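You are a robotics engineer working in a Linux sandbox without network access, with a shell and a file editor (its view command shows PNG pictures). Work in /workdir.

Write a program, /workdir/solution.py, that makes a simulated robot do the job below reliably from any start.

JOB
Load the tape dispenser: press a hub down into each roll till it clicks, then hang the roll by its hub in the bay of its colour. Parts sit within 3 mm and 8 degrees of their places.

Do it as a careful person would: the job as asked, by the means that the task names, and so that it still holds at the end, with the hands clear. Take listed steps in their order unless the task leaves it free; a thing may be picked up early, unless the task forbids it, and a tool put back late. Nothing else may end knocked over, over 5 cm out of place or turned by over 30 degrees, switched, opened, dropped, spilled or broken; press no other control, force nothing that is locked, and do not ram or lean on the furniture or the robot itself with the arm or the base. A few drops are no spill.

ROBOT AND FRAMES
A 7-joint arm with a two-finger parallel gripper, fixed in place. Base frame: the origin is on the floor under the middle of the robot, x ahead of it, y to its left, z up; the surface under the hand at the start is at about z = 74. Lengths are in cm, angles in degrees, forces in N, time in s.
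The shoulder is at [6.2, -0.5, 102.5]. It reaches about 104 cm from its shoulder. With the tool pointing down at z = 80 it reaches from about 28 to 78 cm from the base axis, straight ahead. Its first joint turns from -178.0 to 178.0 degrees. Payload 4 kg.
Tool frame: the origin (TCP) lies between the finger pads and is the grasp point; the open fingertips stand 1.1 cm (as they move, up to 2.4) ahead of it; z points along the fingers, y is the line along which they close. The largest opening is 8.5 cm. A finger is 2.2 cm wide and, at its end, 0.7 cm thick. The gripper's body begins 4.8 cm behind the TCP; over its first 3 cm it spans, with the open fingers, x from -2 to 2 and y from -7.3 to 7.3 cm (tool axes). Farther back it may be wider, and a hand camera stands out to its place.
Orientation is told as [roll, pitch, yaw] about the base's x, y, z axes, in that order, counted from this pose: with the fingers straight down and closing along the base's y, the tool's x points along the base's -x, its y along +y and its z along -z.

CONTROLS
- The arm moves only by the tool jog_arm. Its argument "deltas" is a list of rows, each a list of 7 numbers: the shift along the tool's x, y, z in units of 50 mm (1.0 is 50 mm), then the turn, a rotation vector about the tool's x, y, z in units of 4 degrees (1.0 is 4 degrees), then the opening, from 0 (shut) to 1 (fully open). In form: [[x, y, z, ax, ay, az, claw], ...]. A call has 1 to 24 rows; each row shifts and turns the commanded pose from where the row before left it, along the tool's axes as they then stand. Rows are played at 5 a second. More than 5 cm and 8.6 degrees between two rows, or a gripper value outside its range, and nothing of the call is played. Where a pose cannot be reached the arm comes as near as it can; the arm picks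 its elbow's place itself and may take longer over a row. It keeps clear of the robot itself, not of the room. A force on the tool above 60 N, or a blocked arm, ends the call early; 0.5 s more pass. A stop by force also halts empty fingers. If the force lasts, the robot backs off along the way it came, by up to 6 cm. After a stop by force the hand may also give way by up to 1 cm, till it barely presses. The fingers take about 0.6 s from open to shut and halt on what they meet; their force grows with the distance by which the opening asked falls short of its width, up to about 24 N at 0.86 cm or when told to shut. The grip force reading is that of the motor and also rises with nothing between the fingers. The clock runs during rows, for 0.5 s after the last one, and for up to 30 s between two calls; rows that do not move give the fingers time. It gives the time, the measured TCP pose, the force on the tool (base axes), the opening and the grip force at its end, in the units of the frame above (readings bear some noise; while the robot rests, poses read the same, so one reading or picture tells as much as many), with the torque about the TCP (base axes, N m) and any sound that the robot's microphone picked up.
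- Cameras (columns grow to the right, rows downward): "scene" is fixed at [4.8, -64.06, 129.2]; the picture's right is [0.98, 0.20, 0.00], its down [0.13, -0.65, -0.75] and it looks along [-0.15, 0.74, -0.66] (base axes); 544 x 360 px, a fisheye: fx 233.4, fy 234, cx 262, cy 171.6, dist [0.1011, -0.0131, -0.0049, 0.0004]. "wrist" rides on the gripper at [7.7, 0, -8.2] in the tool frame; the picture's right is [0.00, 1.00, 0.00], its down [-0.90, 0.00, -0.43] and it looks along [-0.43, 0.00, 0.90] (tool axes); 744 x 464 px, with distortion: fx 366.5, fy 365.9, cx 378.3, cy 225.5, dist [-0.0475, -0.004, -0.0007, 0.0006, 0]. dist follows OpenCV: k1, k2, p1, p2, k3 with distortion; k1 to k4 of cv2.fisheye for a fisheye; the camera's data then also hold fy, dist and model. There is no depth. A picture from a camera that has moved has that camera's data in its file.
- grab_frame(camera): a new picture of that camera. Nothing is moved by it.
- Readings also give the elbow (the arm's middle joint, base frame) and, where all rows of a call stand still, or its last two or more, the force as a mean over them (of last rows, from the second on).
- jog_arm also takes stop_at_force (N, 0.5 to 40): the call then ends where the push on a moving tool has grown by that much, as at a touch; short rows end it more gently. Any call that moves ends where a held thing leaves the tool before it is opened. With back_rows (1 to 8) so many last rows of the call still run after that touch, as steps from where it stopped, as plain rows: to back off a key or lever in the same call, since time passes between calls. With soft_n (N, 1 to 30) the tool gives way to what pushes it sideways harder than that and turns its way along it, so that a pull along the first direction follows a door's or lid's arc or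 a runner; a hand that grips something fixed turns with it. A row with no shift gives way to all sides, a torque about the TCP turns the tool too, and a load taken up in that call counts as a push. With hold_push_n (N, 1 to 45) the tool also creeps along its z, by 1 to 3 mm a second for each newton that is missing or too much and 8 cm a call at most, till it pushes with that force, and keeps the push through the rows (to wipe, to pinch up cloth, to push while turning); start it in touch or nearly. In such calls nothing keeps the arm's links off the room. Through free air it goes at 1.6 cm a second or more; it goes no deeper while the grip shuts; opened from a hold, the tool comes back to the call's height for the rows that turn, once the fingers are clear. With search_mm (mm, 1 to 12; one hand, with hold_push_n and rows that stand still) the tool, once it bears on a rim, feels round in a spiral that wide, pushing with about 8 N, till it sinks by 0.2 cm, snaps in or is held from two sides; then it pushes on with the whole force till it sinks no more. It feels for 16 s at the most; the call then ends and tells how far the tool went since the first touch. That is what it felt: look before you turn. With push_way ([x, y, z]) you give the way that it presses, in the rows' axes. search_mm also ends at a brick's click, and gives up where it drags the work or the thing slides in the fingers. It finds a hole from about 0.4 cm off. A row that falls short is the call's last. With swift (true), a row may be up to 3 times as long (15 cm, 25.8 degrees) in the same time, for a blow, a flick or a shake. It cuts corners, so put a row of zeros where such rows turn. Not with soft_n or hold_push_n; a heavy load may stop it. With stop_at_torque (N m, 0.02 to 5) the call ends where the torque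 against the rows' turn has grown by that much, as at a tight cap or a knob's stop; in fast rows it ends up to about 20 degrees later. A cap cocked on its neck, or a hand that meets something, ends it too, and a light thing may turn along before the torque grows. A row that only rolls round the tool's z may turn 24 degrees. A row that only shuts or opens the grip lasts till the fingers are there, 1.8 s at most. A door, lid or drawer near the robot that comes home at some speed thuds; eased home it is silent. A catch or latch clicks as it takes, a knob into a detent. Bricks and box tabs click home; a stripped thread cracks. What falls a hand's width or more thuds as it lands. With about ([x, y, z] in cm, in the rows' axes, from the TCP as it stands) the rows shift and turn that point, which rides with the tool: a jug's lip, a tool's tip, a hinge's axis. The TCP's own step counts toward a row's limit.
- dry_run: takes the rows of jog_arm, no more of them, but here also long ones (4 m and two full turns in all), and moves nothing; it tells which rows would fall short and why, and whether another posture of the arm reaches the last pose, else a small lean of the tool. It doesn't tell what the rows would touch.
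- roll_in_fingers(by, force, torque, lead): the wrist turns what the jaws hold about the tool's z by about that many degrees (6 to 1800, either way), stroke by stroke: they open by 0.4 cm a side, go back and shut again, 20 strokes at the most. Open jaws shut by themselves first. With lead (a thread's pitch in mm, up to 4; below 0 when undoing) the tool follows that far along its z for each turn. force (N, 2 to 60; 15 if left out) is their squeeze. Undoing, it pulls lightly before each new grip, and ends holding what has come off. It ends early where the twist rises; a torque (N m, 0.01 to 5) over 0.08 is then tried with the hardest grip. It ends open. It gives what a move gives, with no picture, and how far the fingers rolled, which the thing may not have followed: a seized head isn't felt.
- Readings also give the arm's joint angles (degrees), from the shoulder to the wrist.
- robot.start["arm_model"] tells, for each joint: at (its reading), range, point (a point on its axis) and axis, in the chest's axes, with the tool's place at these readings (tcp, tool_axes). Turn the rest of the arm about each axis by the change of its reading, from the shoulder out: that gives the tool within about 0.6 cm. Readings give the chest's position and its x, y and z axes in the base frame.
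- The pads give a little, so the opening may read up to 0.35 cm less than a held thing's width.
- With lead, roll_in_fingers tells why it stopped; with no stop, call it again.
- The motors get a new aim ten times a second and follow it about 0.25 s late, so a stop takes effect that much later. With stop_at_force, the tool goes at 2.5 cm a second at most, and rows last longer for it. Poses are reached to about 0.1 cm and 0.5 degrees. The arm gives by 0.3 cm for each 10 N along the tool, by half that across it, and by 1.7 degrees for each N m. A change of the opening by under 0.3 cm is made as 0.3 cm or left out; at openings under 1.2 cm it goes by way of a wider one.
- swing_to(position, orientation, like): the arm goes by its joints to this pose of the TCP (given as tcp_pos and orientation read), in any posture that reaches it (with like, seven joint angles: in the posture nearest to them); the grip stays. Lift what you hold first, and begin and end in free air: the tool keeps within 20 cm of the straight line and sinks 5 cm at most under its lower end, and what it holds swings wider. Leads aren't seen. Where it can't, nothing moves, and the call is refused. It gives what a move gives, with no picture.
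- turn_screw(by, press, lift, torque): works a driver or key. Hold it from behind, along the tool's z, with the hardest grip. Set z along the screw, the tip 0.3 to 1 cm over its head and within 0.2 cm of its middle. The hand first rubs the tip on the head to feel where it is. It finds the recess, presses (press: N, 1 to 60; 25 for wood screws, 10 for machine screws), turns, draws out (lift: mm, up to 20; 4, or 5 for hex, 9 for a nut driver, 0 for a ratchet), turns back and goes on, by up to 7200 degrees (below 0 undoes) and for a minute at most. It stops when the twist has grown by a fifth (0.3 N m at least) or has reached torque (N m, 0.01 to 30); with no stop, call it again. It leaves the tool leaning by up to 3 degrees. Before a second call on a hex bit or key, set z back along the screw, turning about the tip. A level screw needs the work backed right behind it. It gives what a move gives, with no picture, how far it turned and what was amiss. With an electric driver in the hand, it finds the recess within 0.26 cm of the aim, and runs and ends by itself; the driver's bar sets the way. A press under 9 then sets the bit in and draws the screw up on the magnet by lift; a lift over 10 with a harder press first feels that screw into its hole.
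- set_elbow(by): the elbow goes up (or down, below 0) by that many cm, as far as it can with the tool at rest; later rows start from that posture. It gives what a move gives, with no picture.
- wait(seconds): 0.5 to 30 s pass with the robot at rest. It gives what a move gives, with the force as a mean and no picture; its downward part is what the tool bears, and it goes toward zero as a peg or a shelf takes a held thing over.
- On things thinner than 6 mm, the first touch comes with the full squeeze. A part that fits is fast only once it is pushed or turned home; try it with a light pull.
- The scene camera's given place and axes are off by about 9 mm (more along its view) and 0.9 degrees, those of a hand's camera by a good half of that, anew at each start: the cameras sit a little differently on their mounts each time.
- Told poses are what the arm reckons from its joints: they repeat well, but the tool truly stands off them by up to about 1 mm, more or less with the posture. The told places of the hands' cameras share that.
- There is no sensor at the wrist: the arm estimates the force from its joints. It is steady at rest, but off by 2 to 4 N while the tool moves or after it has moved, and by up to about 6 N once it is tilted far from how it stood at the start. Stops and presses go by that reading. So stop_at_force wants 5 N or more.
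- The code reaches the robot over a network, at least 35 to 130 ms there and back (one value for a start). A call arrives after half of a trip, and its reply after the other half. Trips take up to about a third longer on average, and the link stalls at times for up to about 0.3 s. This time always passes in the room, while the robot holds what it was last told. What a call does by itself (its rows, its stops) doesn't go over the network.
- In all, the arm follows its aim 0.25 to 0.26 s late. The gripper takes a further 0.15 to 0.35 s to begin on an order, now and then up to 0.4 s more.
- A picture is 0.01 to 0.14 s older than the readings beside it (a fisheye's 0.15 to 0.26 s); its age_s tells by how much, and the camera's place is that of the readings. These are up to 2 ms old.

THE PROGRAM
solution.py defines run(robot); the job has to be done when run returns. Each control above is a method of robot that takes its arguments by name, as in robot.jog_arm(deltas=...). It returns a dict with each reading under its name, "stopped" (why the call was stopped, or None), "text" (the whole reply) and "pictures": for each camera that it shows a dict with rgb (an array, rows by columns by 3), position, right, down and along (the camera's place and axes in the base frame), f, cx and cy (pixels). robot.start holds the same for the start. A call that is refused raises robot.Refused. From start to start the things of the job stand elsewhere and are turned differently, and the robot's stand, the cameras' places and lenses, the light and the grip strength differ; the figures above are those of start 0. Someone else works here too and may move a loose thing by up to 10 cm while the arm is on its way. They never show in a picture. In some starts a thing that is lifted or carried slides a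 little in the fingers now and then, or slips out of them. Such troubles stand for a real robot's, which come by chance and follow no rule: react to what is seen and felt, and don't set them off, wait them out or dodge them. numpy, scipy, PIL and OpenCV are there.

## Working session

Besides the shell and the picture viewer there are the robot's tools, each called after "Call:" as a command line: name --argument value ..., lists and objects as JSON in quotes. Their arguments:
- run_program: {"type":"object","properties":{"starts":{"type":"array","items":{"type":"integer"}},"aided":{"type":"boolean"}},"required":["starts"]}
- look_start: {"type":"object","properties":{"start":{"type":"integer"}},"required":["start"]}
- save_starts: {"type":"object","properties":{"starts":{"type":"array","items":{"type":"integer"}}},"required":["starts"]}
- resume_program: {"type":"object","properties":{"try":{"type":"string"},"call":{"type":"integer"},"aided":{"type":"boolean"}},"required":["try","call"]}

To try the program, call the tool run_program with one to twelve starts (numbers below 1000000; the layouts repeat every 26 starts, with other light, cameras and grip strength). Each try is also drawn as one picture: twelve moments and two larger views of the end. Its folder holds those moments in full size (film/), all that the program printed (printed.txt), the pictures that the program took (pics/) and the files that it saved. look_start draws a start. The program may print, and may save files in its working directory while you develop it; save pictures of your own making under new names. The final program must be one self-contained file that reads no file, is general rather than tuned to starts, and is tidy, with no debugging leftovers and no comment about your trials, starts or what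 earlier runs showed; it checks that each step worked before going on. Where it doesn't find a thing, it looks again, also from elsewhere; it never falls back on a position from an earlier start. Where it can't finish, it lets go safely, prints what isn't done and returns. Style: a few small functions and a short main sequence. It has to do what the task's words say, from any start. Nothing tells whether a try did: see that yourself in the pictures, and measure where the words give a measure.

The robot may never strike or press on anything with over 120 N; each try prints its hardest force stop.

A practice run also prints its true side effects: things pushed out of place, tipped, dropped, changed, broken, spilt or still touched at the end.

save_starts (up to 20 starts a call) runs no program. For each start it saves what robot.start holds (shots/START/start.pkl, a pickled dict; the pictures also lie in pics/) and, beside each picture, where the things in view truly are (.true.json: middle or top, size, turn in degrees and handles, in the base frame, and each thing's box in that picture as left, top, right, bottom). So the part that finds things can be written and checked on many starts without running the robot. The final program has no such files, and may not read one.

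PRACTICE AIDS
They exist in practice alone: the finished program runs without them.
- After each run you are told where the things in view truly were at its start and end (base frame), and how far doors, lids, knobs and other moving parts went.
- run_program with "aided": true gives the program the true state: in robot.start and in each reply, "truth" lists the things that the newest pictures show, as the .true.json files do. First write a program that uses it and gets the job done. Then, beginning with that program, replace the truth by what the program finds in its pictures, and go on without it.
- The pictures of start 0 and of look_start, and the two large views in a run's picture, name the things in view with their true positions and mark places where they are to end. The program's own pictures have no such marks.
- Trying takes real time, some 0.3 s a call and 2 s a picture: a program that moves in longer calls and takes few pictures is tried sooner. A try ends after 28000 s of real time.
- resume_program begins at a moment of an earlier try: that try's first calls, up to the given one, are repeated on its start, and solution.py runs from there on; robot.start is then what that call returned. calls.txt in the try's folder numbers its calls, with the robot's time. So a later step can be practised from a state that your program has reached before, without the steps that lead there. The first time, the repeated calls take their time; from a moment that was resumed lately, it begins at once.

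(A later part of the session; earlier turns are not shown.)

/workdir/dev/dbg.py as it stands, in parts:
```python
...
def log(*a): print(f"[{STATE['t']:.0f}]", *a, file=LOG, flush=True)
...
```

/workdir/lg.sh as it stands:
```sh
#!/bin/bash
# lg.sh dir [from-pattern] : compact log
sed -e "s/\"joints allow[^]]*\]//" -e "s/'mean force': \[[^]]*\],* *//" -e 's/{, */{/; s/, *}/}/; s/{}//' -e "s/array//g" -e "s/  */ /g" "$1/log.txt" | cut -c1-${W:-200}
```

Call:
run_program --starts '[130,131,132,133,134,135,136,137]' --aided true

```text
start 130: the program ran to its end; ended at 1335 s after 516 calls; force stops 0; side effects: none; picture: runs/014_start130/film.png
truly, at the start (base frame, cm): tape dispenser middle [69.0, 8.4, 77.1], turned -170.0 degrees; cream tape roll middle [71.4, 40.4, 77.1], turned -86.0 degrees; red tape roll middle [62.2, 39.9, 77.1], turned -86.0 degrees; blue tape roll middle [72.0, 31.2, 77.1], turned -86.0 degrees; green tape roll middle [62.8, 30.7, 77.1], turned -86.0 degrees; tape hub middle [63.3, -1.7, 76.3], turned 116.0 degrees; tape hub middle [59.4, -14.5, 75.9], turned -50.0 degrees; tape hub middle [78.8, 0.6, 75.9], turned -82.0 degrees; tape hub middle [78.1, -10.6, 75.9], turned -123.0 degrees
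truly, at the end (base frame, cm): tape dispenser middle [69.0, 8.4, 77.1], turned -170.0 degrees; blue tape roll middle [65.5, -20.9, 76.2], turned 170.0 degrees; green tape roll middle [61.3, 5.2, 78.8], turned 100.0 degrees; tape hub middle [65.5, -20.9, 76.2], turned 95.0 degrees; hub block middle [69.9, -8.9, 75.3], turned -86.0 degrees; sticky pad middle [66.9, -48.7, 76.2], turned -90.0 degrees; red mini frame middle [76.9, -51.5, 74.7], turned -90.0 degrees; sticky pad middle [66.9, -54.9, 76.2], turned -90.0 degrees; green craft board middle [76.5, 13.6, 74.3], turned -86.0 degrees; pad rest middle [66.9, -58.0, 75.0], turned -90.0 degrees; green mini frame middle [87.9, -51.5, 74.7], turned -90.0 degrees; yellow rib middle [62.6, -33.4, 42.4], turned -90.0 degrees; yellow rib middle [70.0, -33.4, 42.4], turned -90.0 degrees
Looking again: a hub did not click.
Looking again: the part could not be set down.
Looking again: the part could not be set down.
Looking again: the part could not be set down.
Looking again: the part could not be set down.
Looking again: the part could not be set down.
Looking again: the part could not be set down.
Looking again: the part could not be set down.
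Looking again: the part could not be set down.
Looking again: the part could not be set down.
Looking again: the part could not be set down.
Looking again: the part could not be set down.
Looking again: the part could not be set down.
Looking again: the part could not be set down.
Looking again: the part could not be set down.
Looking again: the part could not be set down.
Not done, or not seen to be done: the cream, red, blue roll.

start 131: the program ran to its end; ended at 1530 s after 641 calls; force stops 0; side effects: none; picture: runs/014_start131/film.png
truly, at the start (base frame, cm): tape dispenser middle [68.3, 0.6, 77.1], turned -172.0 degrees; cream tape roll middle [72.2, 33.3, 77.1], turned -91.0 degrees; red tape roll middle [63.0, 33.5, 77.1], turned -91.0 degrees; blue tape roll middle [72.0, 24.1, 77.1], turned -91.0 degrees; green tape roll middle [62.8, 24.3, 77.1], turned -91.0 degrees; tape hub middle [57.3, -14.4, 75.9], turned -55.0 degrees; tape hub middle [59.8, -31.1, 75.3], turned -126.0 degrees; tape hub middle [70.1, -12.5, 77.2], turned -91.0 degrees; tape hub middle [76.2, -29.2, 75.3], turned -47.0 degrees; roll block middle [67.5, 28.8, 75.4], turned -91.0 degrees
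truly, at the end (base frame, cm): tape dispenser middle [68.4, 0.7, 77.1], turned -172.0 degrees; cream tape roll middle [76.7, 0.0, 78.8], turned 98.0 degrees; red tape roll middle [71.2, -0.7, 78.8], turned 98.0 degrees; blue tape roll middle [66.0, -1.5, 78.8], turned 98.0 degrees; green tape roll middle [60.6, -2.2, 78.8], turned 97.0 degrees; tape hub middle [76.7, 0.0, 78.8], turned -82.0 degrees; tape hub middle [60.6, -2.2, 78.8], turned 98.0 degrees; tape hub middle [71.2, -0.7, 78.8], turned 98.0 degrees; tape hub middle [66.0, -1.5, 78.8], turned -82.0 degrees; hub block middle [66.7, -15.7, 75.3], turned -91.0 degrees; green craft board middle [75.1, 6.2, 74.3], turned -91.0 degrees
Looking again: a hub did not click.
Looking again: the part could not be set down.
Looking again: a hub did not click.
Looking again: a hub did not click.
Looking again: the part could not be set down.
Looking again: the part could not be set down.
All four rolls hang in their bays.

start 132: the program ran to its end; ended at 818 s after 343 calls; force stops 0; side effects: none; picture: runs/014_start132/film.png
truly, at the start (base frame, cm): tape dispenser middle [62.4, 13.1, 77.1], turned 174.0 degrees; cream tape roll middle [65.6, 35.0, 77.1], turned -89.0 degrees; red tape roll middle [56.4, 34.8, 77.1], turned -89.0 degrees; blue tape roll middle [65.7, 25.8, 77.1], turned -89.0 degrees; green tape roll middle [56.5, 25.6, 77.1], turned -89.0 degrees; tape hub middle [53.9, -5.3, 75.9], turned 154.0 degrees; tape hub middle [54.6, -15.0, 76.4], turned -178.0 degrees; tape hub middle [70.9, -12.0, 75.9], turned -157.0 degrees; tape hub middle [65.2, -17.4, 77.2], turned -89.0 degrees; roll block middle [61.1, 30.3, 75.4], turned -89.0 degrees; green craft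 board middle [69.5, 7.9, 74.3], turned -89.0 degrees
truly, at the end (base frame, cm): tape dispenser middle [62.4, 13.1, 77.1], turned 174.0 degrees; cream tape roll middle [70.3, 10.5, 78.8], turned 84.0 degrees; red tape roll middle [65.0, 11.0, 78.8], turned 84.0 degrees; blue tape roll middle [59.6, 11.6, 78.8], turned 84.0 degrees; green tape roll middle [54.2, 12.1, 78.8], turned -96.0 degrees; tape hub middle [70.3, 10.5, 78.8], turned 84.0 degrees; tape hub middle [54.2, 12.1, 78.8], turned 84.0 degrees; tape hub middle [65.0, 11.0, 78.8], turned 84.0 degrees; tape hub middle [59.6, 11.6, 78.8], turned 84.0 degrees; hub block middle [61.9, -14.2, 75.3], turned -89.0 degrees; green craft board middle [69.5, 7.9, 74.3], turned -89.0 degrees; dispenser leaflet middle [87.0, 8.2, 87.9], turned -89.0 degrees; sticky pad middle [61.9, -53.7, 76.2], turned -90.0 degrees
Looking again: the part could not be set down.
All four rolls hang in their bays.

start 133: the program ran to its end; ended at 1451 s after 586 calls; force stops 0; side effects: none; picture: runs/014_start133/film.png
truly, at the start (base frame, cm): tape dispenser middle [63.4, 7.6, 77.1], turned -90.0 degrees; cream tape roll middle [65.0, 34.7, 77.1], turned -90.0 degrees; red tape roll middle [55.8, 34.8, 77.1], turned -90.0 degrees; blue tape roll middle [64.9, 25.5, 77.1], turned -90.0 degrees; green tape roll middle [55.7, 25.6, 77.1], turned -90.0 degrees; tape hub middle [47.8, -9.9, 75.9], turned -177.0 degrees; tape hub middle [51.1, -18.9, 75.9], turned 155.0 degrees; tape hub middle [58.8, -6.7, 76.2], turned 140.0 degrees; tape hub middle [62.4, -26.5, 75.3], turned 149.0 degrees; roll block middle [60.3, 30.1, 75.4], turned -90.0 degrees
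truly, at the end (base frame, cm): tape dispenser middle [63.4, 7.6, 77.1], turned -90.0 degrees; cream tape roll middle [65.1, -17.7, 76.9], turned -122.0 degrees; blue tape roll middle [65.2, 4.9, 78.8], turned -1.0 degrees; tape hub middle [65.2, 4.9, 78.8], turned 0.0 degrees; tape hub middle [65.2, -17.7, 78.2], turned -166.0 degrees; hub block middle [60.1, -14.4, 75.3], turned -90.0 degrees; green craft board middle [68.2, 7.6, 74.3], turned -90.0 degrees; dispenser leaflet middle [85.8, 7.5, 87.9], turned -90.0 degrees; sticky pad middle [56.9, -53.7, 76.2], turned -90.0 degrees; red mini frame middle [66.9, -56.5, 74.7], turned -90.0 degrees; green mini frame middle [77.9, -56.5, 74.7], turned -90.0 degrees; sticky pad middle [56.9, -59.9, 76.2], turned -90.0 degrees
Looking again: the part could not be set down.
Looking again: the part could not be set down.
Looking again: the part could not be set down.
Looking again: the part could not be set down.
Looking again: the part could not be set down.
Looking again: the part could not be set down.
Looking again: the part could not be set down.
Looking again: the part could not be set down.
Looking again: the part could not be set down.
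Looking again: the part could not be set down.
Looking again: the part could not be set down.
Looking again: the part could not be set down.
Looking again: the part could not be set down.
Looking again: the part could not be set down.
Looking again: the part could not be set down.
Looking again: the part could not be set down.
Not done, or not seen to be done: the cream, green roll.

start 134: the program ran to its end; ended at 618 s after 258 calls; force stops 0; side effects: none; picture: runs/014_start134/film.png
truly, at the start (base frame, cm): tape dispenser middle [72.6, 3.0, 77.1], turned -91.0 degrees; cream tape roll middle [74.4, 30.1, 77.1], turned -91.0 degrees; red tape roll middle [65.2, 30.2, 77.1], turned -91.0 degrees; blue tape roll middle [74.2, 20.9, 77.1], turned -91.0 degrees; green tape roll middle [65.0, 21.0, 77.1], turned -91.0 degrees; tape hub middle [65.8, -15.6, 77.2], turned -91.0 degrees; tape hub middle [64.8, -30.0, 75.3], turned -159.0 degrees; tape hub middle [79.4, -20.1, 75.9], turned -114.0 degrees; tape hub middle [72.3, -22.3, 77.2], turned -91.0 degrees; roll block middle [69.7, 25.6, 75.4], turned -91.0 degrees
truly, at the end (base frame, cm): tape dispenser middle [72.6, 3.0, 77.1], turned -91.0 degrees; cream tape roll middle [74.5, 11.0, 78.8], turned -1.0 degrees; red tape roll middle [74.5, 5.8, 78.8], turned 179.0 degrees; blue tape roll middle [74.4, 0.3, 78.8], turned 179.0 degrees; green tape roll middle [74.3, -5.1, 78.8], turned -178.0 degrees; tape hub middle [74.5, 5.8, 78.8], turned 179.0 degrees; tape hub middle [74.3, -5.1, 78.8], turned -1.0 degrees; tape hub middle [74.4, 0.3, 78.8], turned 179.0 degrees; tape hub middle [74.5, 11.0, 78.8], turned 179.0 degrees; hub block middle [69.0, -19.0, 75.3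], turned -91.0 degrees; green craft board middle [77.4, 3.0, 74.3], turned -91.0 degrees; dispenser leaflet middle [94.9, 2.7, 87.9], turned -91.0 degrees
Looking again: the thing is not in the fingers.
All four rolls hang in their bays.

start 135: the program ran to its end; ended at 953 s after 452 calls; force stops 0; side effects: none; picture: runs/014_start135/film.png
truly, at the start (base frame, cm): tape dispenser middle [66.7, 16.0, 77.1], turned 44.0 degrees; cream tape roll middle [72.3, 41.9, 77.1], turned -96.0 degrees; red tape roll middle [63.1, 42.8, 77.1], turned -96.0 degrees; blue tape roll middle [71.3, 32.7, 77.1], turned -96.0 degrees; green tape roll middle [62.2, 33.7, 77.1], turned -96.0 degrees; tape hub middle [59.7, -2.8, 77.2], turned -96.0 degrees; tape hub middle [55.8, -22.5, 75.4], turned -165.0 degrees; tape hub middle [72.0, -1.0, 75.9], turned 18.0 degrees; tape hub middle [70.5, -15.8, 75.9], turned -134.0 degrees; hub block middle [62.6, -6.5, 75.3], turned -96.0 degrees; green craft board middle [72.8, 14.6, 74.3], turned -96.0 degrees
truly, at the end (base frame, cm): tape dispenser middle [66.7, 16.0, 77.1], turned 44.0 degrees; cream tape roll middle [72.3, 41.9, 77.1], turned -96.0 degrees; red tape roll middle [63.6, 15.5, 78.8], turned 134.0 degrees; blue tape roll middle [65.4, -16.2, 76.2], turned -56.0 degrees; green tape roll middle [71.4, 22.9, 78.8], turned 134.0 degrees; tape hub middle [72.3, 41.9, 77.1], turned -141.0 degrees; tape hub middle [65.4, -16.2, 76.2], turned -122.0 degrees; hub block middle [62.6, -6.5, 75.3], turned -96.0 degrees; green craft board middle [72.9, 14.6, 74.3], turned -96.0 degrees; red mini frame middle [71.9, -51.5, 74.7], turned -90.0 degrees; dispenser leaflet middle [90.3, 12.8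, 87.9], turned -96.0 degrees; sticky pad middle [61.9, -54.9, 76.2], turned -90.0 degrees; green mini frame middle [82.9, -51.5, 74.7], turned -90.0 degrees; pad rest middle [61.9, -58.0, 75.0], turned -90.0 degrees
Looking again: the part could not be set down.
Looking again: the part could not be set down.
Looking again: the part could not be set down.
Looking again: the part could not be set down.
Looking again: the part could not be set down.
Looking again: the part could not be set down.
Looking again: the part could not be set down.
Looking again: the part could not be set down.
Looking again: the part could not be set down.
Looking again: the part could not be set down.
Looking again: the part could not be set down.
Looking again: the part could not be set down.
Looking again: the part could not be set down.
Looking again: the part could not be set down.
Looking again: the part could not be set down.
Looking again: the part could not be set down.
Not done, or not seen to be done: the cream, blue roll.

start 136: the program ran to its end; ended at 813 s after 355 calls; force stops 0; side effects: none; picture: runs/014_start136/film.png
truly, at the start (base frame, cm): tape dispenser middle [70.1, 12.5, 77.1], turned 111.0 degrees; cream tape roll middle [72.4, 40.1, 77.1], turned -90.0 degrees; red tape roll middle [63.2, 40.1, 77.1], turned -90.0 degrees; blue tape roll middle [72.5, 30.9, 77.1], turned -90.0 degrees; green tape roll middle [63.3, 30.9, 77.1], turned -90.0 degrees; tape hub middle [55.3, -8.6, 75.9], turned -160.0 degrees; tape hub middle [61.7, -28.4, 75.3], turned -44.0 degrees; tape hub middle [71.3, -5.7, 77.2], turned -90.0 degrees; tape hub middle [71.4, -12.3, 77.2], turned -90.0 degrees; hub block middle [68.0, -9.0, 75.3], turned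 -90.0 degrees
truly, at the end (base frame, cm): tape dispenser middle [70.1, 12.5, 77.1], turned 111.0 degrees; cream tape roll middle [71.4, 4.3, 78.8], turned 21.0 degrees; red tape roll middle [69.5, 9.4, 78.8], turned 21.0 degrees; blue tape roll middle [67.5, 14.3, 78.8], turned 21.0 degrees; green tape roll middle [65.5, 19.4, 78.8], turned 22.0 degrees; tape hub middle [71.4, 4.3, 78.8], turned 21.0 degrees; tape hub middle [65.5, 19.4, 78.8], turned -158.0 degrees; tape hub middle [67.5, 14.3, 78.8], turned 21.0 degrees; tape hub middle [69.5, 9.4, 78.8], turned -159.0 degrees; hub block middle [68.0, -9.0, 75.3], turned -90.0 degrees; sticky pad middle [66.9, -53.7, 76.2], turned -90.0 degrees; green craft board middle [76.0, 13.0, 74.3], turned -90.0 degrees
Looking again: the part could not be set down.
Looking again: the thing is not in the fingers.
Looking again: the part could not be set down.
All four rolls hang in their bays.

start 137: the program ran to its end; ended at 1283 s after 522 calls; force stops 0; side effects: none; picture: runs/014_start137/film.png
truly, at the start (base frame, cm): tape dispenser middle [60.8, 8.7, 77.1], turned -172.0 degrees; cream tape roll middle [64.6, 35.5, 77.1], turned -92.0 degrees; red tape roll middle [55.4, 35.9, 77.1], turned -92.0 degrees; blue tape roll middle [64.2, 26.4, 77.1], turned -92.0 degrees; green tape roll middle [55.0, 26.7, 77.1], turned -92.0 degrees; tape hub middle [49.0, -9.7, 75.9], turned 166.0 degrees; tape hub middle [46.5, -28.6, 75.3], turned -171.0 degrees; tape hub middle [65.8, -12.1, 76.0], turned 43.0 degrees; tape hub middle [65.4, -18.3, 76.3], turned 0.0 degrees; roll block middle [59.8, 31.1, 75.4], turned -92.0 degrees; green craft board middle [66.9, 8.3, 74.3], turned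 -92.0 degrees
truly, at the end (base frame, cm): tape dispenser middle [60.8, 8.7, 77.1], turned -172.0 degrees; red tape roll middle [63.7, 7.4, 78.8], turned 98.0 degrees; blue tape roll middle [60.0, -16.7, 78.1], turned -109.0 degrees; green tape roll middle [53.1, 5.8, 78.8], turned -82.0 degrees; tape hub middle [60.0, -16.7, 78.1], turned -167.0 degrees; tape hub middle [63.7, 7.4, 78.8], turned 98.0 degrees; tape hub middle [53.1, 5.8, 78.8], turned -82.0 degrees; hub block middle [58.1, -13.3, 75.3], turned -92.0 degrees; green craft board middle [66.9, 8.3, 74.3], turned -92.0 degrees; dispenser leaflet middle [84.5, 7.6, 87.9], turned -92.0 degrees; sticky pad middle [56.9, -53.7, 76.2], turned -90.0 degrees; red mini frame middle [66.9, -56.5, 74.7], turned -90.0 degrees; sticky pad middle [56.9, -59.9, 76.2], turned -90.0 degrees
Looking again: the fingers did not close on the part.
Looking again: the part could not be set down.
Looking again: the part could not be set down.
Looking again: the part could not be set down.
Looking again: the part could not be set down.
Looking again: the part could not be set down.
Looking again: the part could not be set down.
Looking again: the part could not be set down.
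Looking again: the part could not be set down.
Looking again: the part could not be set down.
Looking again: the part could not be set down.
Looking again: the part could not be set down.
Looking again: the part could not be set down.
Looking again: the part could not be set down.
Looking again: the part could not be set down.
Looking again: the part could not be set down.
Not done, or not seen to be done: the cream, blue roll.
```

```bash
cd /workdir; cat > dev/first.sh <<'EOF'
#!/bin/bash
# first.sh dir pattern nth before : lines before the nth match
n=$(grep -n "$2" $1/log.txt | sed -n "${3:-1}p" | cut -d: -f1); head -n $n $1/log.txt > /tmp/cut/log.txt
W=${W:-140} ./lg.sh /tmp/cut | grep -v " off \[\|look \|> back_off\|> lower$" | sed -e "s/('err', (/err /; s/))//; s/share //; s/view /v/" | tail -n ${4:-14}
EOF
chmod +x dev/first.sh; mkdir -p /tmp/cut; for s in 130 133 135 137 132; do echo == $s; dev/first.sh runs/014_start$s "could not be set" 1 13; done
```

```text
== 130
[821] fit LOADED_ROLL v87 0.31 [66.14 6.04 84.57] [ 0.98 0.18 -0. ] moved [-0.49 0.05 -1.19] 0.0 err [-2.36, -0.06, -1.43]
[821] fit LOADED_ROLL v87 0.32 [67.67 6.1 85.88] [0.67 0.08 0.74] moved [0.45 0.03 0.83] 1.8 err [-0.83, 0. , -0.12]
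[821] fit DISPENSER v87 0.49 [68.95 8.47 74.61] [-0. 0. 1.] moved [-0.02 0. -0. ] 0.0 err [-0.05, 0.07, -2.49]
[821] > lower_held 0
[824] #336 jog 9 12 [68.09, 6.23, 83.77] F [0.6, -1.0, -1.4] w 5.58 
[824] fit LOADED_ROLL v88 0.22 [66.58 6.2 81.7 ] [ 0.98 0.18 -0. ] moved [-0.01 0.01 -0.02] 0.0 err [-1.82, -0. , -0.2 ]
[824] fit LOADED_ROLL v88 0.29 [67.08 6.24 81.89] [0.84 0.13 0.52] moved [-0.01 -0.03 1.15] 16.4 err [-1.32, 0.04, -0.01]
[828] #338 jog 20 8 [68.18, 6.36, 82.84] F [0.3, 1.1, 1.3] w 5.58 {'stopped': 'stopped in row 11: the force on the tool changed by as much '
[828] fit LOADED_ROLL v89 0.23 [66.02 6.56 79.41] [ 0.98 0.18 -0. ] moved [-0.66 0.25 -1.38] 0.0 err [-2.48, 0.16, -1.59]
[828] fit LOADED_ROLL v89 0.28 [67.68 6.43 80.88] [0.67 0.11 0.74] moved [0.45 0.02 0.93] 0.4 err [-0.82, 0.03, -0.12]
[828] < lower_held 0
[830] #340 jog 7 [68.11, 6.17, 89.84] F [0.1, -1.2, -3.5] w 5.58 
[830] SETBACK the part could not be set down
== 133
[642] fit LOADED_ROLL v62 0.68 [65.23 -0.25 79.97] [-0. -1. -0.01] moved [-0.03 0.09 0.01] 0.0 err [0.03, 0.05, 0.07]
[642] < lower_held 0
[645] #254 jog 7 [65.33, -1.94, 87.4] F [2.0, 1.4, -1.9] w 5.57 
[646] fit LOADED_ROLL v63 0.73 [65.14 -0.54 85.8 ] [-0.01 -1. -0. ] moved [-0. -0.04 0.03] 0.0 err [ 0.04, -0.04, 0. ]
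[646] fit DISPENSER v63 0.65 [63.49 7.8 74.64] [-0. -0. 1.] moved [0.01 0.03 0. ] 0.0 err [ 0.09, 0.2 , -2.46]
[646] > lower_held 0
[649] #257 jog 9 12 [65.11, -2.01, 82.21] F [0.9, 0.6, -1.9] w 5.57 
[649] fit LOADED_ROLL v64 0.75 [65.18 -0.31 81.7 ] [-0. -1. 0.] moved [ 0.01 -0.01 -0.04] 0.0 err [ 0.08, -0.01, 0. ]
[653] #259 jog 20 8 [65.14, -2.0, 80.44] F [0.8, 0.6, 0.6] w 5.57 {'stopped': 'stopped in row 17: the force on the tool changed by as much '
[653] fit LOADED_ROLL v65 0.72 [65.22 -0.3 79.94] [-0.01 -1. -0. ] moved [0.01 0.01 0. ] 0.0 err [0.12, 0. , 0.04]
[653] < lower_held 0
[655] #261 jog 7 [65.09, -1.97, 87.4] F [1.3, 1.4, -2.5] w 5.57 
[655] SETBACK the part could not be set down
== 135
[632] fit LOADED_ROLL v63 0.17 [67.4 18.58 84.83] [0.72 0.69 0. ] moved [-0.24 -0.21 -0.91] 0.0 err [-1. , -1.22, -1.47]
[632] fit LOADED_ROLL v63 0.34 [68.01 19.01 85.85] [0.47 0.54 0.69] moved [-0.05 0.05 -0.39] 6.5 err [-0.39, -0.79, -0.45]
[632] fit DISPENSER v63 0.49 [66.71 15.96 74.76] [-0. 0.01 1. ] moved [0.01 0.01 0. ] 0.0 err [ 0.01, -0.04, -2.34]
[632] > lower_held 0
[635] #259 jog 8 12 [68.38, 20.09, 84.45] F [0.7, 0.4, 0.9] w 5.48 
[635] fit LOADED_ROLL v64 0.17 [67.38 19.17 83.02] [0.72 0.69 0. ] moved [-0.04 -0.03 1.12] 0.0 err [-0.82, -1.03, 0.52]
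[635] fit LOADED_ROLL v64 0.30 [67.76 19.37 81.89] [0.47 0.55 0.69] moved [-0.09 0.01 -0.5 ] 6.4 err [-0.44, -0.83, -0.61]
[639] #261 jog 21 8 [68.43, 20.05, 83.65] F [0.8, -0.3, 1.7] w 5.48 {'stopped': 'stopped in row 12: the force on the tool changed by as much
[639] fit LOADED_ROLL v65 0.16 [67.47 19.25 80.66] [0.72 0.69 0.01] moved [-0.02 0.09 -0.43] 0.0 err [-0.83, -0.95, -1.04]
[639] fit LOADED_ROLL v65 0.35 [67.83 19.38 81.12] [0.46 0.55 0.7 ] moved [0.11 0.06 0.47] 2.4 err [-0.47, -0.82, -0.58]
[639] < lower_held 0
[642] #263 jog 7 [68.37, 20.09, 90.62] F [0.8, 2.3, -0.3] w 5.48 
[642] SETBACK the part could not be set down
== 137
[851] #338 jog 9 [63.53, 26.1, 85.84] F [2.2, -1.9, 1.3] w 5.59 
[851] > deliver
[861] fit LOADED_ROLL v87 0.82 [58.33 6.71 85.73] [-0.99 -0.14 0.01] moved [-0. 0.03 -0.06] 0.0 err [0.03, 0.01, 0.03]
[861] fit DISPENSER v87 0.66 [60.88 8.78 74.61] [-0. 0. 1.] moved [ 0.07 0.04 -0. ] 0.0 err [ 0.08, 0.08, -2.49]
[861] > lower_held 0
[864] #342 jog 8 12 [56.87, 6.34, 82.52] F [1.5, -0.5, 2.2] w 5.59 
[864] fit LOADED_ROLL v88 0.79 [58.41 6.6 81.78] [-0.99 -0.15 -0. ] moved [-0.01 0.01 0.07] 0.0 err [0.01, 0. , 0.08]
[869] #344 jog 21 8 [56.87, 6.34, 79.61] F [0.7, -1.2, 6.3] w 5.59 
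[869] fit LOADED_ROLL v89 0.55 [53.95 5.94 78.86] [-0.99 -0.14 -0.01] moved [-4.5 -0.67 -0.03] 0.0 err [0.85, 0.14, 0.06]
[869] fit LOADED_ROLL v89 0.64 [59.23 6.94 79.56] [-0.42 -0.22 -0.88] moved [-0.15 0.19 0.38] 17.6 err [0.83, 0.34, 0.76]
[869] < lower_held 0
[872] #346 jog 8 [56.85, 6.37, 86.43] F [2.1, -2.0, 1.2] w 5.59 
[872] SETBACK the part could not be set down
== 132
[541] fit LOADED_ROLL v52 0.82 [54.38 12.04 80.06] [-1. 0.1 -0.01] moved [ 0.03 -0.01 -0.02] 0.0 err [-0.02, -0.06, 0.06]
[541] < lower_held 0
[543] #211 jog 8 [52.74, 12.21, 87.77] F [0.7, 1.8, -1.3] w 5.52 
[546] fit LOADED_ROLL v53 0.75 [54.31 13.4 85.69] [-1. 0.1 -0. ] moved [ 0.01 -0.03 -0. ] 0.0 err [ 0.01, -0. , 0.09]
[546] fit DISPENSER v53 0.65 [62.47 13.04 74.62] [-0. 0. 1.] moved [-0.08 0.01 0.01] 0.0 err [ 0.07, -0.06, -2.48]
[546] > lower_held 0
[548] #214 jog 9 12 [52.56, 12.38, 82.57] F [-0.9, 1.9, -0.7] w 5.52 
[548] fit LOADED_ROLL v54 0.71 [54.24 12.07 81.76] [-1. 0.1 -0. ] moved [-0.04 0.02 -0.05] 0.0 err [-0.06, -0.03, 0.06]
[553] #216 jog 20 8 [52.61, 12.38, 80.83] F [-1.3, 1.5, 0.8] w 5.52 {'stopped': 'stopped in row 17: the force on the tool changed by as much
[553] fit LOADED_ROLL v55 0.75 [54.3 12.05 80.06] [-1. 0.1 -0.01] moved [ 0. -0.02 0.04] 0.0 err [-0. , -0.05, 0.06]
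[553] < lower_held 0
[555] #218 jog 8 [52.57, 12.34, 87.74] F [0.0, 0.7, -0.4] w 5.52 
[555] SETBACK the part could not be set down
```

```bash
cd /workdir; ls; wc -l src/*.py dev/dbg.py; cat src/a_geo.py src/b_vis.py
```

```text
__pycache__
dev
lg.sh
lst.py
mk.sh
mont.py
pics
pk.py
runs
shots
solution.py
src
src_v1
start0
  262 src/a_geo.py
  170 src/b_vis.py
  208 src/c_arm.py
  264 src/d_scene.py
  127 src/e_plan.py
  211 src/f_job.py
   75 dev/dbg.py
 1317 total
"""Load the tape dispenser: press a hub into each roll, then hang each roll in the bay of its colour.

The parts are found by fitting their outlines to pictures of the wrist camera. Each grip is chosen
so that both the pick and the turned-over set-down are in reach and clear of everything else.
Lengths are in cm, angles in degrees, and poses are 4 x 4 matrices in the base frame.
"""
import functools
import itertools

import cv2
import numpy as np
from numpy.linalg import inv, norm
from scipy.optimize import linear_sum_assignment
from scipy.spatial import ConvexHull
from scipy.spatial.transform import Rotation

TABLE = 74.0
X, Y, Z = np.eye(3)
DOWN = np.diag([-1.0, 1.0, -1.0])
OVER = np.diag([-1.0, 1.0, -1.0, 1.0])
RANDOM = np.random.default_rng(0)


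class Setback(Exception):
    """A step did not work out and has to be tried afresh."""


# ---------------------------------------------------------------- poses

def pose(position=(0, 0, 0), axes=np.eye(3)):
    result = np.eye(4)
    result[:3, :3], result[:3, 3] = axes, position
    return result


def turn(vector):
    return Rotation.from_rotvec(vector, degrees=True).as_matrix()


def shifted(frame, by):
    return pose(by) @ frame


def apply(frame, points):
    return points @ frame[..., :3, :3].swapaxes(-1, -2) + (
        frame[..., None, :3, 3] if frame.ndim > 2 else frame[:3, 3])


def unit(vectors):
    return vectors / (norm(vectors, axis=-1, keepdims=True) + 1e-9)


def angle(a, b):
    return np.degrees(np.arccos(np.clip(unit(a) @ unit(b), -1, 1)))


def tipped(heading, tilt):
    """Axes whose z leans from upright by tilt, towards heading."""
    return turn(heading * Z) @ turn(tilt * Y)


def headings(step, tilt=0, span=360):
    return [tipped(heading, tilt) for heading in np.arange(-span / 2, span / 2, step)]


def grid(*axes):
    return np.array(list(itertools.product(*axes)), float)


def around(centre, reach, step, heights=(0,)):
    offsets = np.arange(-reach, reach + 1e-6, step)
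    return centre + grid(offsets, offsets, heights)


def spread(start, end, step):
    """Evenly spaced points between two points, without the ends."""
    count = max(1, round(norm(np.subtract(end, start)) / step))
    return np.linspace(start, end, 2 * count + 1)[1::2]


# ---------------------------------------------------------------- shapes of the parts and the hand

class Shape:
    """A solid made of convex pieces, with the edges that show in a picture.

    loops are closed polygons, rings are circles (x, y, z, radius) about z, and barrels are
    cylinders (radius, from z, to z) whose outline depends on where they are seen from.
    """

    def __init__(self, pieces, loops=(), rings=(), barrels=(), step=0.3):
        self.pieces, self.barrels, self.step = pieces, barrels, step
        self.planes = [np.unique(ConvexHull(piece).equations.round(5), axis=0) for piece in pieces]
        self.radius = norm(np.vstack(pieces), axis=1).max()
        self.lines = [np.empty((0, 6))]
        for loop in loops:
            self.lines += [line(a, b, step) for a, b in zip(loop, np.roll(loop, 1, 0))]
        for *centre, radius in rings:
            rim = circle(max(12, round(2 * np.pi * radius / step)))
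            self.lines.append(np.hstack([centre + radius * rim, np.cross(Z, rim)]))

    def edges(self, eye):
        """Points and tangents of the edges that an eye at this place sees."""
        lines = list(self.lines)
        for (radius, low, high), side in itertools.product(self.barrels, (-1, 1)):
            distance = np.hypot(*eye[:2])
            if distance > 1.2 * radius:
                bearing = np.arctan2(eye[1], eye[0]) + side * np.arccos(radius / distance)
                foot = radius * np.array([np.cos(bearing), np.sin(bearing), 0])
                lines.append(line(foot + low * Z, foot + high * Z, self.step * 0.7))
        lines = np.vstack(lines)
        lines = lines[~self.hides(eye, lines[:, :3])]
        return lines[:, :3], lines[:, 3:]

    def hides(self, eye, points, margin=-0.02):
        """Which of the points lie behind this solid, grown by the margin."""
        hidden = np.zeros(len(points), bool)
        for planes in self.planes:
            outside = planes[:, :3] @ eye + planes[:, 3] - margin
            rate = (points - eye) @ planes[:, :3].T + 1e-9
            enter = np.where(rate < 0, -outside / rate, 0).max(1)
            hidden |= enter < np.where(rate > 0, -outside / rate, 1).min(1).clip(max=1)
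        return hidden


def line(start, end, step):
    points = spread(start, end, step)
    return np.hstack([points, np.tile(unit(np.subtract(end, start)), (len(points), 1))])


def circle(count):
    bearings = np.arange(count) * 2 * np.pi / count
    return np.stack([np.cos(bearings), np.sin(bearings), 0 * bearings], 1)


def lathe(*profile):
    """Corners of a round piece with the given (radius, z) profile."""
    return np.vstack([radius * circle(20) + z * Z for radius, z in profile])


def rectangle(xs, ys, z):
    return grid(xs, ys, [z])[[0, 1, 3, 2]]


def round_shape(barrels, rings, pieces=()):
    return Shape([lathe((r, low), (r, high)) for r, low, high in barrels] + list(pieces),
                 rings=[(0, 0, z, r) for r, z in rings], barrels=barrels, step=0.25)


def block_shape(depth, width, height, holes=()):
    xs, ys = (-depth / 2, depth / 2), (-width / 2, width / 2)
    return Shape([grid(xs, ys, (0, height))], [rectangle(xs, ys, z) for z in (0, height)], holes, step=width / 20)


def dispenser_shape():
    """x runs along the row of bays and y away from the cutter bar; the origin is under the base."""
    pieces = [grid((-11.3, 11.3), (-5.9, 5.9), (0, 0.8)), grid((-10.9, 10.9), (-5.5, -4.0), (0, 3.6))]
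    loops = [rectangle((-11.3, 11.3), (-5.9, 5.9), 0.65), rectangle((-10.8, 10.8), (-5.3, -4.2), 3.7)]
    half_cheek = np.array([(0, 3.75), (0.44, 3.75), (0.44, 4.65), (0.85, 5.05), (1.3, 5.05), (1.65, 4.65), (3, 0.8)])
    for x in BAYS:
        loops.append(rectangle((x - 1.2, x + 1.2), (-3.65, 5.45), 0.82))
        for side in (-1, 1):
            faces = (x + 1.4 * side, x + 2.15 * side)
            pieces.append(grid(faces, (SEAT[1] - 0.44, SEAT[1] + 0.44), (0.8, 3.75)))
            outline = np.vstack([half_cheek[1:], half_cheek[:0:-1] * (-1, 1)]) + (SEAT[1], 0)
            loops += [np.insert(outline, 0, face, 1) for face in faces]
            for way in (-1, 1):
                horn = np.vstack([half_cheek[2:], (0.44, 0.8)]) * (way, 1) + (SEAT[1], 0)
                pieces.append(np.vstack([np.insert(horn, 0, face, 1) for face in faces]))
    return Shape(pieces, loops, step=0.8)


def leaflet_shape():
    """The origin is at the middle of the foot of the sheet, which leans back along x."""
    sheet = np.array([(0, -21, 0), (0, 21, 0), (14.3, 21, 26.3), (14.3, -21, 26.3)])
    return Shape([np.vstack([sheet, grid([19.3], (-21, 21), [0])])], [sheet], step=1.0)


def fingertip(opening):
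    """How far the fingertips stand ahead of the TCP; they swing forward as they close."""
    return 2.41 - 1.3 * (max(opening - 1.6, 0) / 6.9) ** 2


@functools.cache
def finger_shape(opening):
    gap, tip = opening / 2, fingertip(opening)
    pad = np.vstack([grid((-1.1, 1.1), (gap, gap + 0.72), [tip]),
                     grid((-1.1, 1.1), (gap, gap + 0.85), [tip - 1.2])])
    shank = np.vstack([pad[4:], grid((-1.15, 1.15), (gap, gap + 1.55), [tip - 3.9])])
    links = np.vstack([shank[4:], grid((-1.95, 1.95), (gap, gap + 1.2), [tip - 4.5]),
                       grid((-1.3, 1.3), [gap + 3], [tip - 4.6]), grid((-2, 2), (0.5, 6), [-8.5])])
    return Shape([piece * (1, side, 1) for piece in (pad, shank, links) for side in (-1, 1)])


def hand_points(*openings):
    """The surface of the whole hand, with the fingers at each of these openings."""
    return np.vstack([skin(WRIST), *(skin(finger_shape(round(opening, 1))) for opening in openings)])


@functools.cache
def skin(shape, step=0.9):
    """Points all over the surface of a shape, closer together near its origin."""
    points = []
    for piece in shape.pieces:
        for a, b, c in piece[ConvexHull(piece).simplices]:
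            count = int(max(norm(a - b), norm(b - c), norm(c - a)) / step * 2) + 2
            u, v = grid(*[np.linspace(0, 1, count)] * 2).T
            points.append((a + np.outer(u, b - a) + np.outer(v, c - a))[u + v < 1.001])
    points = np.vstack(points)
    size = step * np.where(norm(points, axis=1) < 6, 0.7, 1.8)[:, None]
    first = np.unique(np.hstack([np.floor(points / size), size]), axis=0, return_index=True)[1]
    return np.vstack([points[first], *shape.pieces])


BAYS = (-8.1, -2.7, 2.7, 8.1)
SEAT = np.array([0, 1.8, 4.15])
HOLES = grid((-4.6, 4.6), (-4.6, 4.6), [1.6])
HUB_ENDS = [(0.4, -2.25, -1.25), (0.8, -1.25, -0.95), (1.55, 0.95, 1.25), (0.4, 1.25, 2.25)]
HUB_RINGS = [(0.38, -2.23), (0.8, -1.25), (1.55, 0.95), (1.55, 1.25), (0.38, 2.23)]
HUB = round_shape(HUB_ENDS + [(1.28, -0.75, 0.95)], HUB_RINGS + [(1.28, -0.75), (1.1, -0.95)],
                  [lathe((1.1, -0.95), (1.28, -0.75))])
ROLL = round_shape([(2.8, -0.95, 0.95)], [(2.8, -0.95), (2.8, 0.95), (1.42, -0.95), (1.42, 0.95)])
LOADED_ROLL = round_shape(HUB_ENDS + [(2.8, -0.95, 0.95)], HUB_RINGS + [(2.8, -0.95), (2.8, 0.95), (1.42, -0.95)])
MAT = block_shape(56, 62, 0.6)
ROLL_BLOCK = block_shape(16, 16, 1.6)
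HUB_BLOCK = block_shape(12, 12, 1.4, [(x, y, 1.4, 0.5) for x, y in grid((-3.3, 3.3), (-3.3, 3.3))])
DISPENSER = dispenser_shape()
LEAFLET = leaflet_shape()
WRIST = Shape([grid((-2, 2), (-3.8, 3.8), (-6.5, -8)), lathe((3.9, -8), (4.0, -14), (4.8, -15), (4.8, -24)),
               lathe((5.5, -24), (5.5, -35)), grid((-5.3, 0), (-2, 2), (-7.9, -14)), grid((3, 8.8), (-2.3, 2.3), (-8.6, -12))])
SURROUNDINGS = Shape([grid((-40, 35), (42, 80), (0, 9)), grid((-40, 35), (-48, -80), (0, 9))])


class Thing:
    """A shape at a pose. share tells how well it matched the pictures, and present if it is known to be there."""

    def __init__(self, shape, frame):
        self.shape, self.frame, self.share, self.present = shape, frame, 0.0, True

    @property
    def centre(self):
        return self.frame[:3, 3]

    @property
    def axis(self):
        return self.frame[:3, 2]

    @property
    def level(self):
        return abs(self.axis[2]) > 0.98

    def sits_in(self, frames, within=0.6):
        return any(norm(self.centre - frame[:3, 3]) < within and angle(self.axis, frame[:3, 2]) < 10 for frame in frames)

    def edges(self, eye):
        points, tangents = self.shape.edges(apply(inv(self.frame), eye))
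        return apply(self.frame, points), tangents @ self.frame[:3, :3].T

    def hides(self, eye, points, margin):
        back = inv(self.frame)
        return self.shape.hides(apply(back, eye), apply(back, points), margin)


# ---------------------------------------------------------------- seeing

FLAT = np.array([1, 1, 0.002, 0.002, 0.002, 10])
SLIDING = np.array([1, 1, 1, 0.002, 0.002, 0.002])
FREE = np.array([1, 1, 1, 20, 20, 20])


class View:
    """An undistorted picture of the wrist camera. mount is the camera's error, shared by all views."""

    def __init__(self, picture, fingers, mount):
        self.lens = np.array([[picture["f"], 0, picture["cx"]], [0, picture["fy"], picture["cy"]], [0, 0, 1]])
        axes = Rotation.from_matrix(np.array([picture[k] for k in ("right", "down", "along")]).T).as_matrix()
        self.told, self.mount, self.fingers = pose(picture["position"], axes), mount, fingers
        size = picture["rgb"].shape[1::-1]
        maps = cv2.initUndistortRectifyMap(self.lens, np.array(picture["dist"]), None, self.lens, size, cv2.CV_32FC1)
        self.image = cv2.GaussianBlur(cv2.remap(picture["rgb"].astype(np.float32), *maps, cv2.INTER_CUBIC), (0, 0), 0.7)
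        self.mask_fingers()

    def mask_fingers(self):
        free = np.pad(np.ones(np.subtract(self.image.shape[:2], 8), np.uint8), 4)
        for piece in self.fingers.shape.pieces:
            corners = self.project(apply(self.fingers.frame, piece)).round().astype(np.int32)
            cv2.fillConvexPoly(free, cv2.convexHull(corners), 0)
        self.free = cv2.erode(free, np.ones((9, 9), np.uint8))

    @property
    def frame(self):
        return self.told @ self.mount

    @property
    def eye(self):
        return self.frame[:3, 3]

    def project(self, points):
        rays = apply(inv(self.frame), points) @ self.lens.T
        return rays[..., :2] / np.maximum(rays[..., 2:], 0.1)

    def normals(self, points, tangents):
        return unit(self.project(points + 0.01 * tangents) - self.project(points))[:, ::-1] * (1, -1)

    def shows(self, pixels):
        return sample(self.free, pixels) > 0

    def directions(self, blur):
        """Per pixel: how clearly an edge runs there (as a vector at twice its angle), and if it is in view."""
        smooth = cv2.GaussianBlur(self.image, (0, 0), blur)
        gx, gy = (cv2.Sobel(smooth, cv2.CV_32F, *order, scale=1 / 8) for order in ((1, 0), (0, 1)))
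        slope = np.sqrt((gx * gx + gy * gy).sum(2)) + 1e-3
        crisp = cv2.morphologyEx(slope, cv2.MORPH_TOPHAT, np.ones((2 * round(2 * blur) + 1,) * 2, np.uint8))
        weight = self.free * crisp / (crisp + 2 / blur) / slope ** 2
        return np.dstack([(gx * gx - gy * gy).sum(2) * weight, 2 * (gx * gy).sum(2) * weight, self.free]).astype(np.float32)

    def nearest_edges(self, pixels, normals, reach):
        """Signed distance from each pixel, along its normal, to the likeliest edge, and that edge's strength."""
        steps = np.arange(-reach - 3, reach + 3.01, 0.5)
        profile = sample(self.image, pixels[:, None] + steps[:, None] * normals[:, None])
        slope = norm(profile[:, 2:] - profile[:, :-2], axis=2)
        left, middle, right = slope[:, 4:-6], slope[:, 5:-5], slope[:, 6:-4]
        peaks = np.where((middle >= left) & (middle > right), middle - np.minimum(slope[:, :-10], slope[:, 10:]), 0).clip(0)
        best = np.arange(len(pixels)), (peaks / (peaks + 10) * np.exp(-(steps[6:-6] / reach) ** 2)).argmax(1)
        between = 0.25 * (left[best] - right[best]) / np.minimum(left[best] - 2 * middle[best] + right[best], -1e-6)
        return steps[6:-6][best[1]] + between.clip(-0.25, 0.25), peaks[best]


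def sample(image, pixels):
    """Values of an image at pixel positions; zero outside of it."""
    flat = np.resize(pixels.astype(np.float32).clip(-9, 9999), (pixels.size // 2048 + 1, 1024, 2))
    values = cv2.remap(image, flat, None, cv2.INTER_LINEAR).reshape(-1, *image.shape[2:])
    return values[:pixels.size // 2].reshape(pixels.shape[:-1] + image.shape[2:])


def visible(points, thing, view, others):
    """Which of a thing's points are in the view and not behind one of the others."""
    seen = view.shows(view.project(points))
    for other in others:
        if other is not thing and norm(other.centre - thing.centre) < other.shape.radius + thing.shape.radius + 10:
            seen &= ~other.hides(view.eye, points, -0.05)
    return seen


def edge_equations(thing, view, others, reach):
    """Weighted linear equations for small motions of the thing and of the camera that meet the edges."""
    points, tangents = thing.edges(view.eye)
    seen = visible(points, thing, view, others)
    points, tangents = points[seen], tangents[seen]
    pixels, normals = view.project(points), view.normals(points, tangents)
    gaps, strength = view.nearest_edges(pixels, normals, reach)
    slope = np.stack([((view.project(points + 0.01 * axis) - pixels) * normals).sum(1) / 0.01 for axis in (X, Y, Z)], 1)
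    axes = view.frame[:3, :3]
    own = np.hstack([slope, np.radians(np.cross(points - thing.centre, slope))])
    camera = -np.hstack([slope @ axes, np.radians(np.cross(points - view.eye, slope)) @ axes])
    weights = strength / (strength + 4) / (1 + (3 * gaps / reach) ** 2)
    return own, camera, gaps, weights, (strength > 2.5) & (abs(gaps) < 1)


def fit(things, views, others=(), freedom=FREE, reaches=(8, 5, 3, 3, 2, 2), calibrate=False):
    """Moves the things (and the camera's mount) onto the edges in the views.

    Each thing's share becomes the part of its visible edges that the pictures confirm.
    """
    size = 6 * len(things) + 6
    scale = np.hstack([np.tile(freedom, len(things)), np.full(6, 1.0 if calibrate else 1e-6)])
    for reach in reaches:
        matrix, vector = np.diag(scale ** -2.0), np.zeros(size)
        for i, thing in enumerate(things):
            parts = [edge_equations(thing, view, others, reach) for view in views]
            own, camera, gaps, weights, confirmed = (np.concatenate(part) for part in zip(*parts))
            rows = np.zeros((len(gaps), size))
            rows[:, 6 * i:6 * i + 6], rows[:, -6:] = own, camera
            matrix += rows.T * weights @ rows
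            vector += rows.T @ (weights * gaps)
            thing.share = confirmed.sum() / (len(confirmed) + 10)
        steps = np.linalg.solve(matrix, vector).reshape(-1, 6)
        for thing, step in zip(things, steps):
            thing.frame = pose(thing.centre + step[:3], turn(step[3:]) @ thing.frame[:3, :3])
        views[0].mount[:] = views[0].mount @ pose(steps[-1, :3], turn(steps[-1, 3:]))


def search(shape, views, centres, rotations, blur=1.0, count=1):
    """The placings of a shape, out of all centres and rotations, whose edges match the views best."""
    if not len(centres):
        return []
    scores, maps = np.zeros((len(centres), len(rotations))), [view.directions(blur) for view in views]
    tiles = np.unique(np.floor((centres - centres.min(0)) / 14), axis=0, return_inverse=True)[1].ravel()
    for tile, (j, axes) in itertools.product(range(tiles.max() + 1), enumerate(rotations)):
        places = centres[tiles == tile]
        thing, total, weight = Thing(shape, pose(places.mean(0), axes)), 0, 0
        for view, directions in zip(views, maps):
            if angle(thing.centre - view.eye, view.frame[:3, 2]) < 50:
                points, tangents = thing.edges(view.eye)
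                some = np.linspace(0, len(points) - 1, min(len(points), 90)).astype(int)
                u, v = view.normals(points[some], tangents[some]).T
                found = sample(directions, view.project(points[some] - thing.centre + places[:, None]))
                total += (found[..., 0] @ (u * u - v * v) + found[..., 1] @ (2 * u * v)) / len(some)
                weight += found[..., 2].mean(1)
        scores[tiles == tile, j] = total / (weight + 0.5)
    result = []
    while len(result) < count and scores.max() > 0:
        i, j = np.unravel_index(scores.argmax(), scores.shape)
        result.append(Thing(shape, pose(centres[i], rotations[j])))
        scores[np.ix_(norm(centres - centres[i], axis=1) < 1, norm(np.array(rotations) - rotations[j], axis=(1, 2)) < 0.7)] = 0
    return result


def best_fit(guesses, views, others, freedom, reaches=(4, 3, 3, 2, 2, 2)):
    """Fits each guess, then some variations of the best one, and returns the one that fits best."""
    for guess in guesses:
        fit([guess], views, others, freedom, reaches)
    first = max(guesses, key=lambda guess: guess.share)
    changes = np.vstack([np.eye(6), -np.eye(6)]) * (0.25, 0.25, 0.25, 8, 8, 0) * (freedom > 0.1)
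    nearby = [Thing(first.shape, pose(first.centre + c[:3], turn(c[3:]) @ first.frame[:3, :3])) for c in changes if c.any()]
    for guess in nearby:
        fit([guess], views, others, freedom, reaches)
    return max([first] + nearby, key=lambda guess: guess.share)


def colours(views, points):
    """The median colour of each point over the views that show it."""
    pixels = [view.project(points) for view in views]
    found = np.sort([np.where(view.shows(at)[:, None], sample(view.image, at), np.inf) for view, at in zip(views, pixels)], 0)
    middle = np.isfinite(found).sum(0, keepdims=True) // 2
    return np.nan_to_num(np.take_along_axis(found, middle, 0)[0], posinf=0)


def tint(part, views, others):
    """The median colour of what the views show of a round part."""
    points = apply(part.frame, skin(part.shape, 0.5) * (0.8, 0.8, 1))
    found = [sample(view.image, view.project(points))[visible(points, part, view, others)] for view in views]
    return np.median(np.vstack([np.zeros(3), *found]), 0)
```

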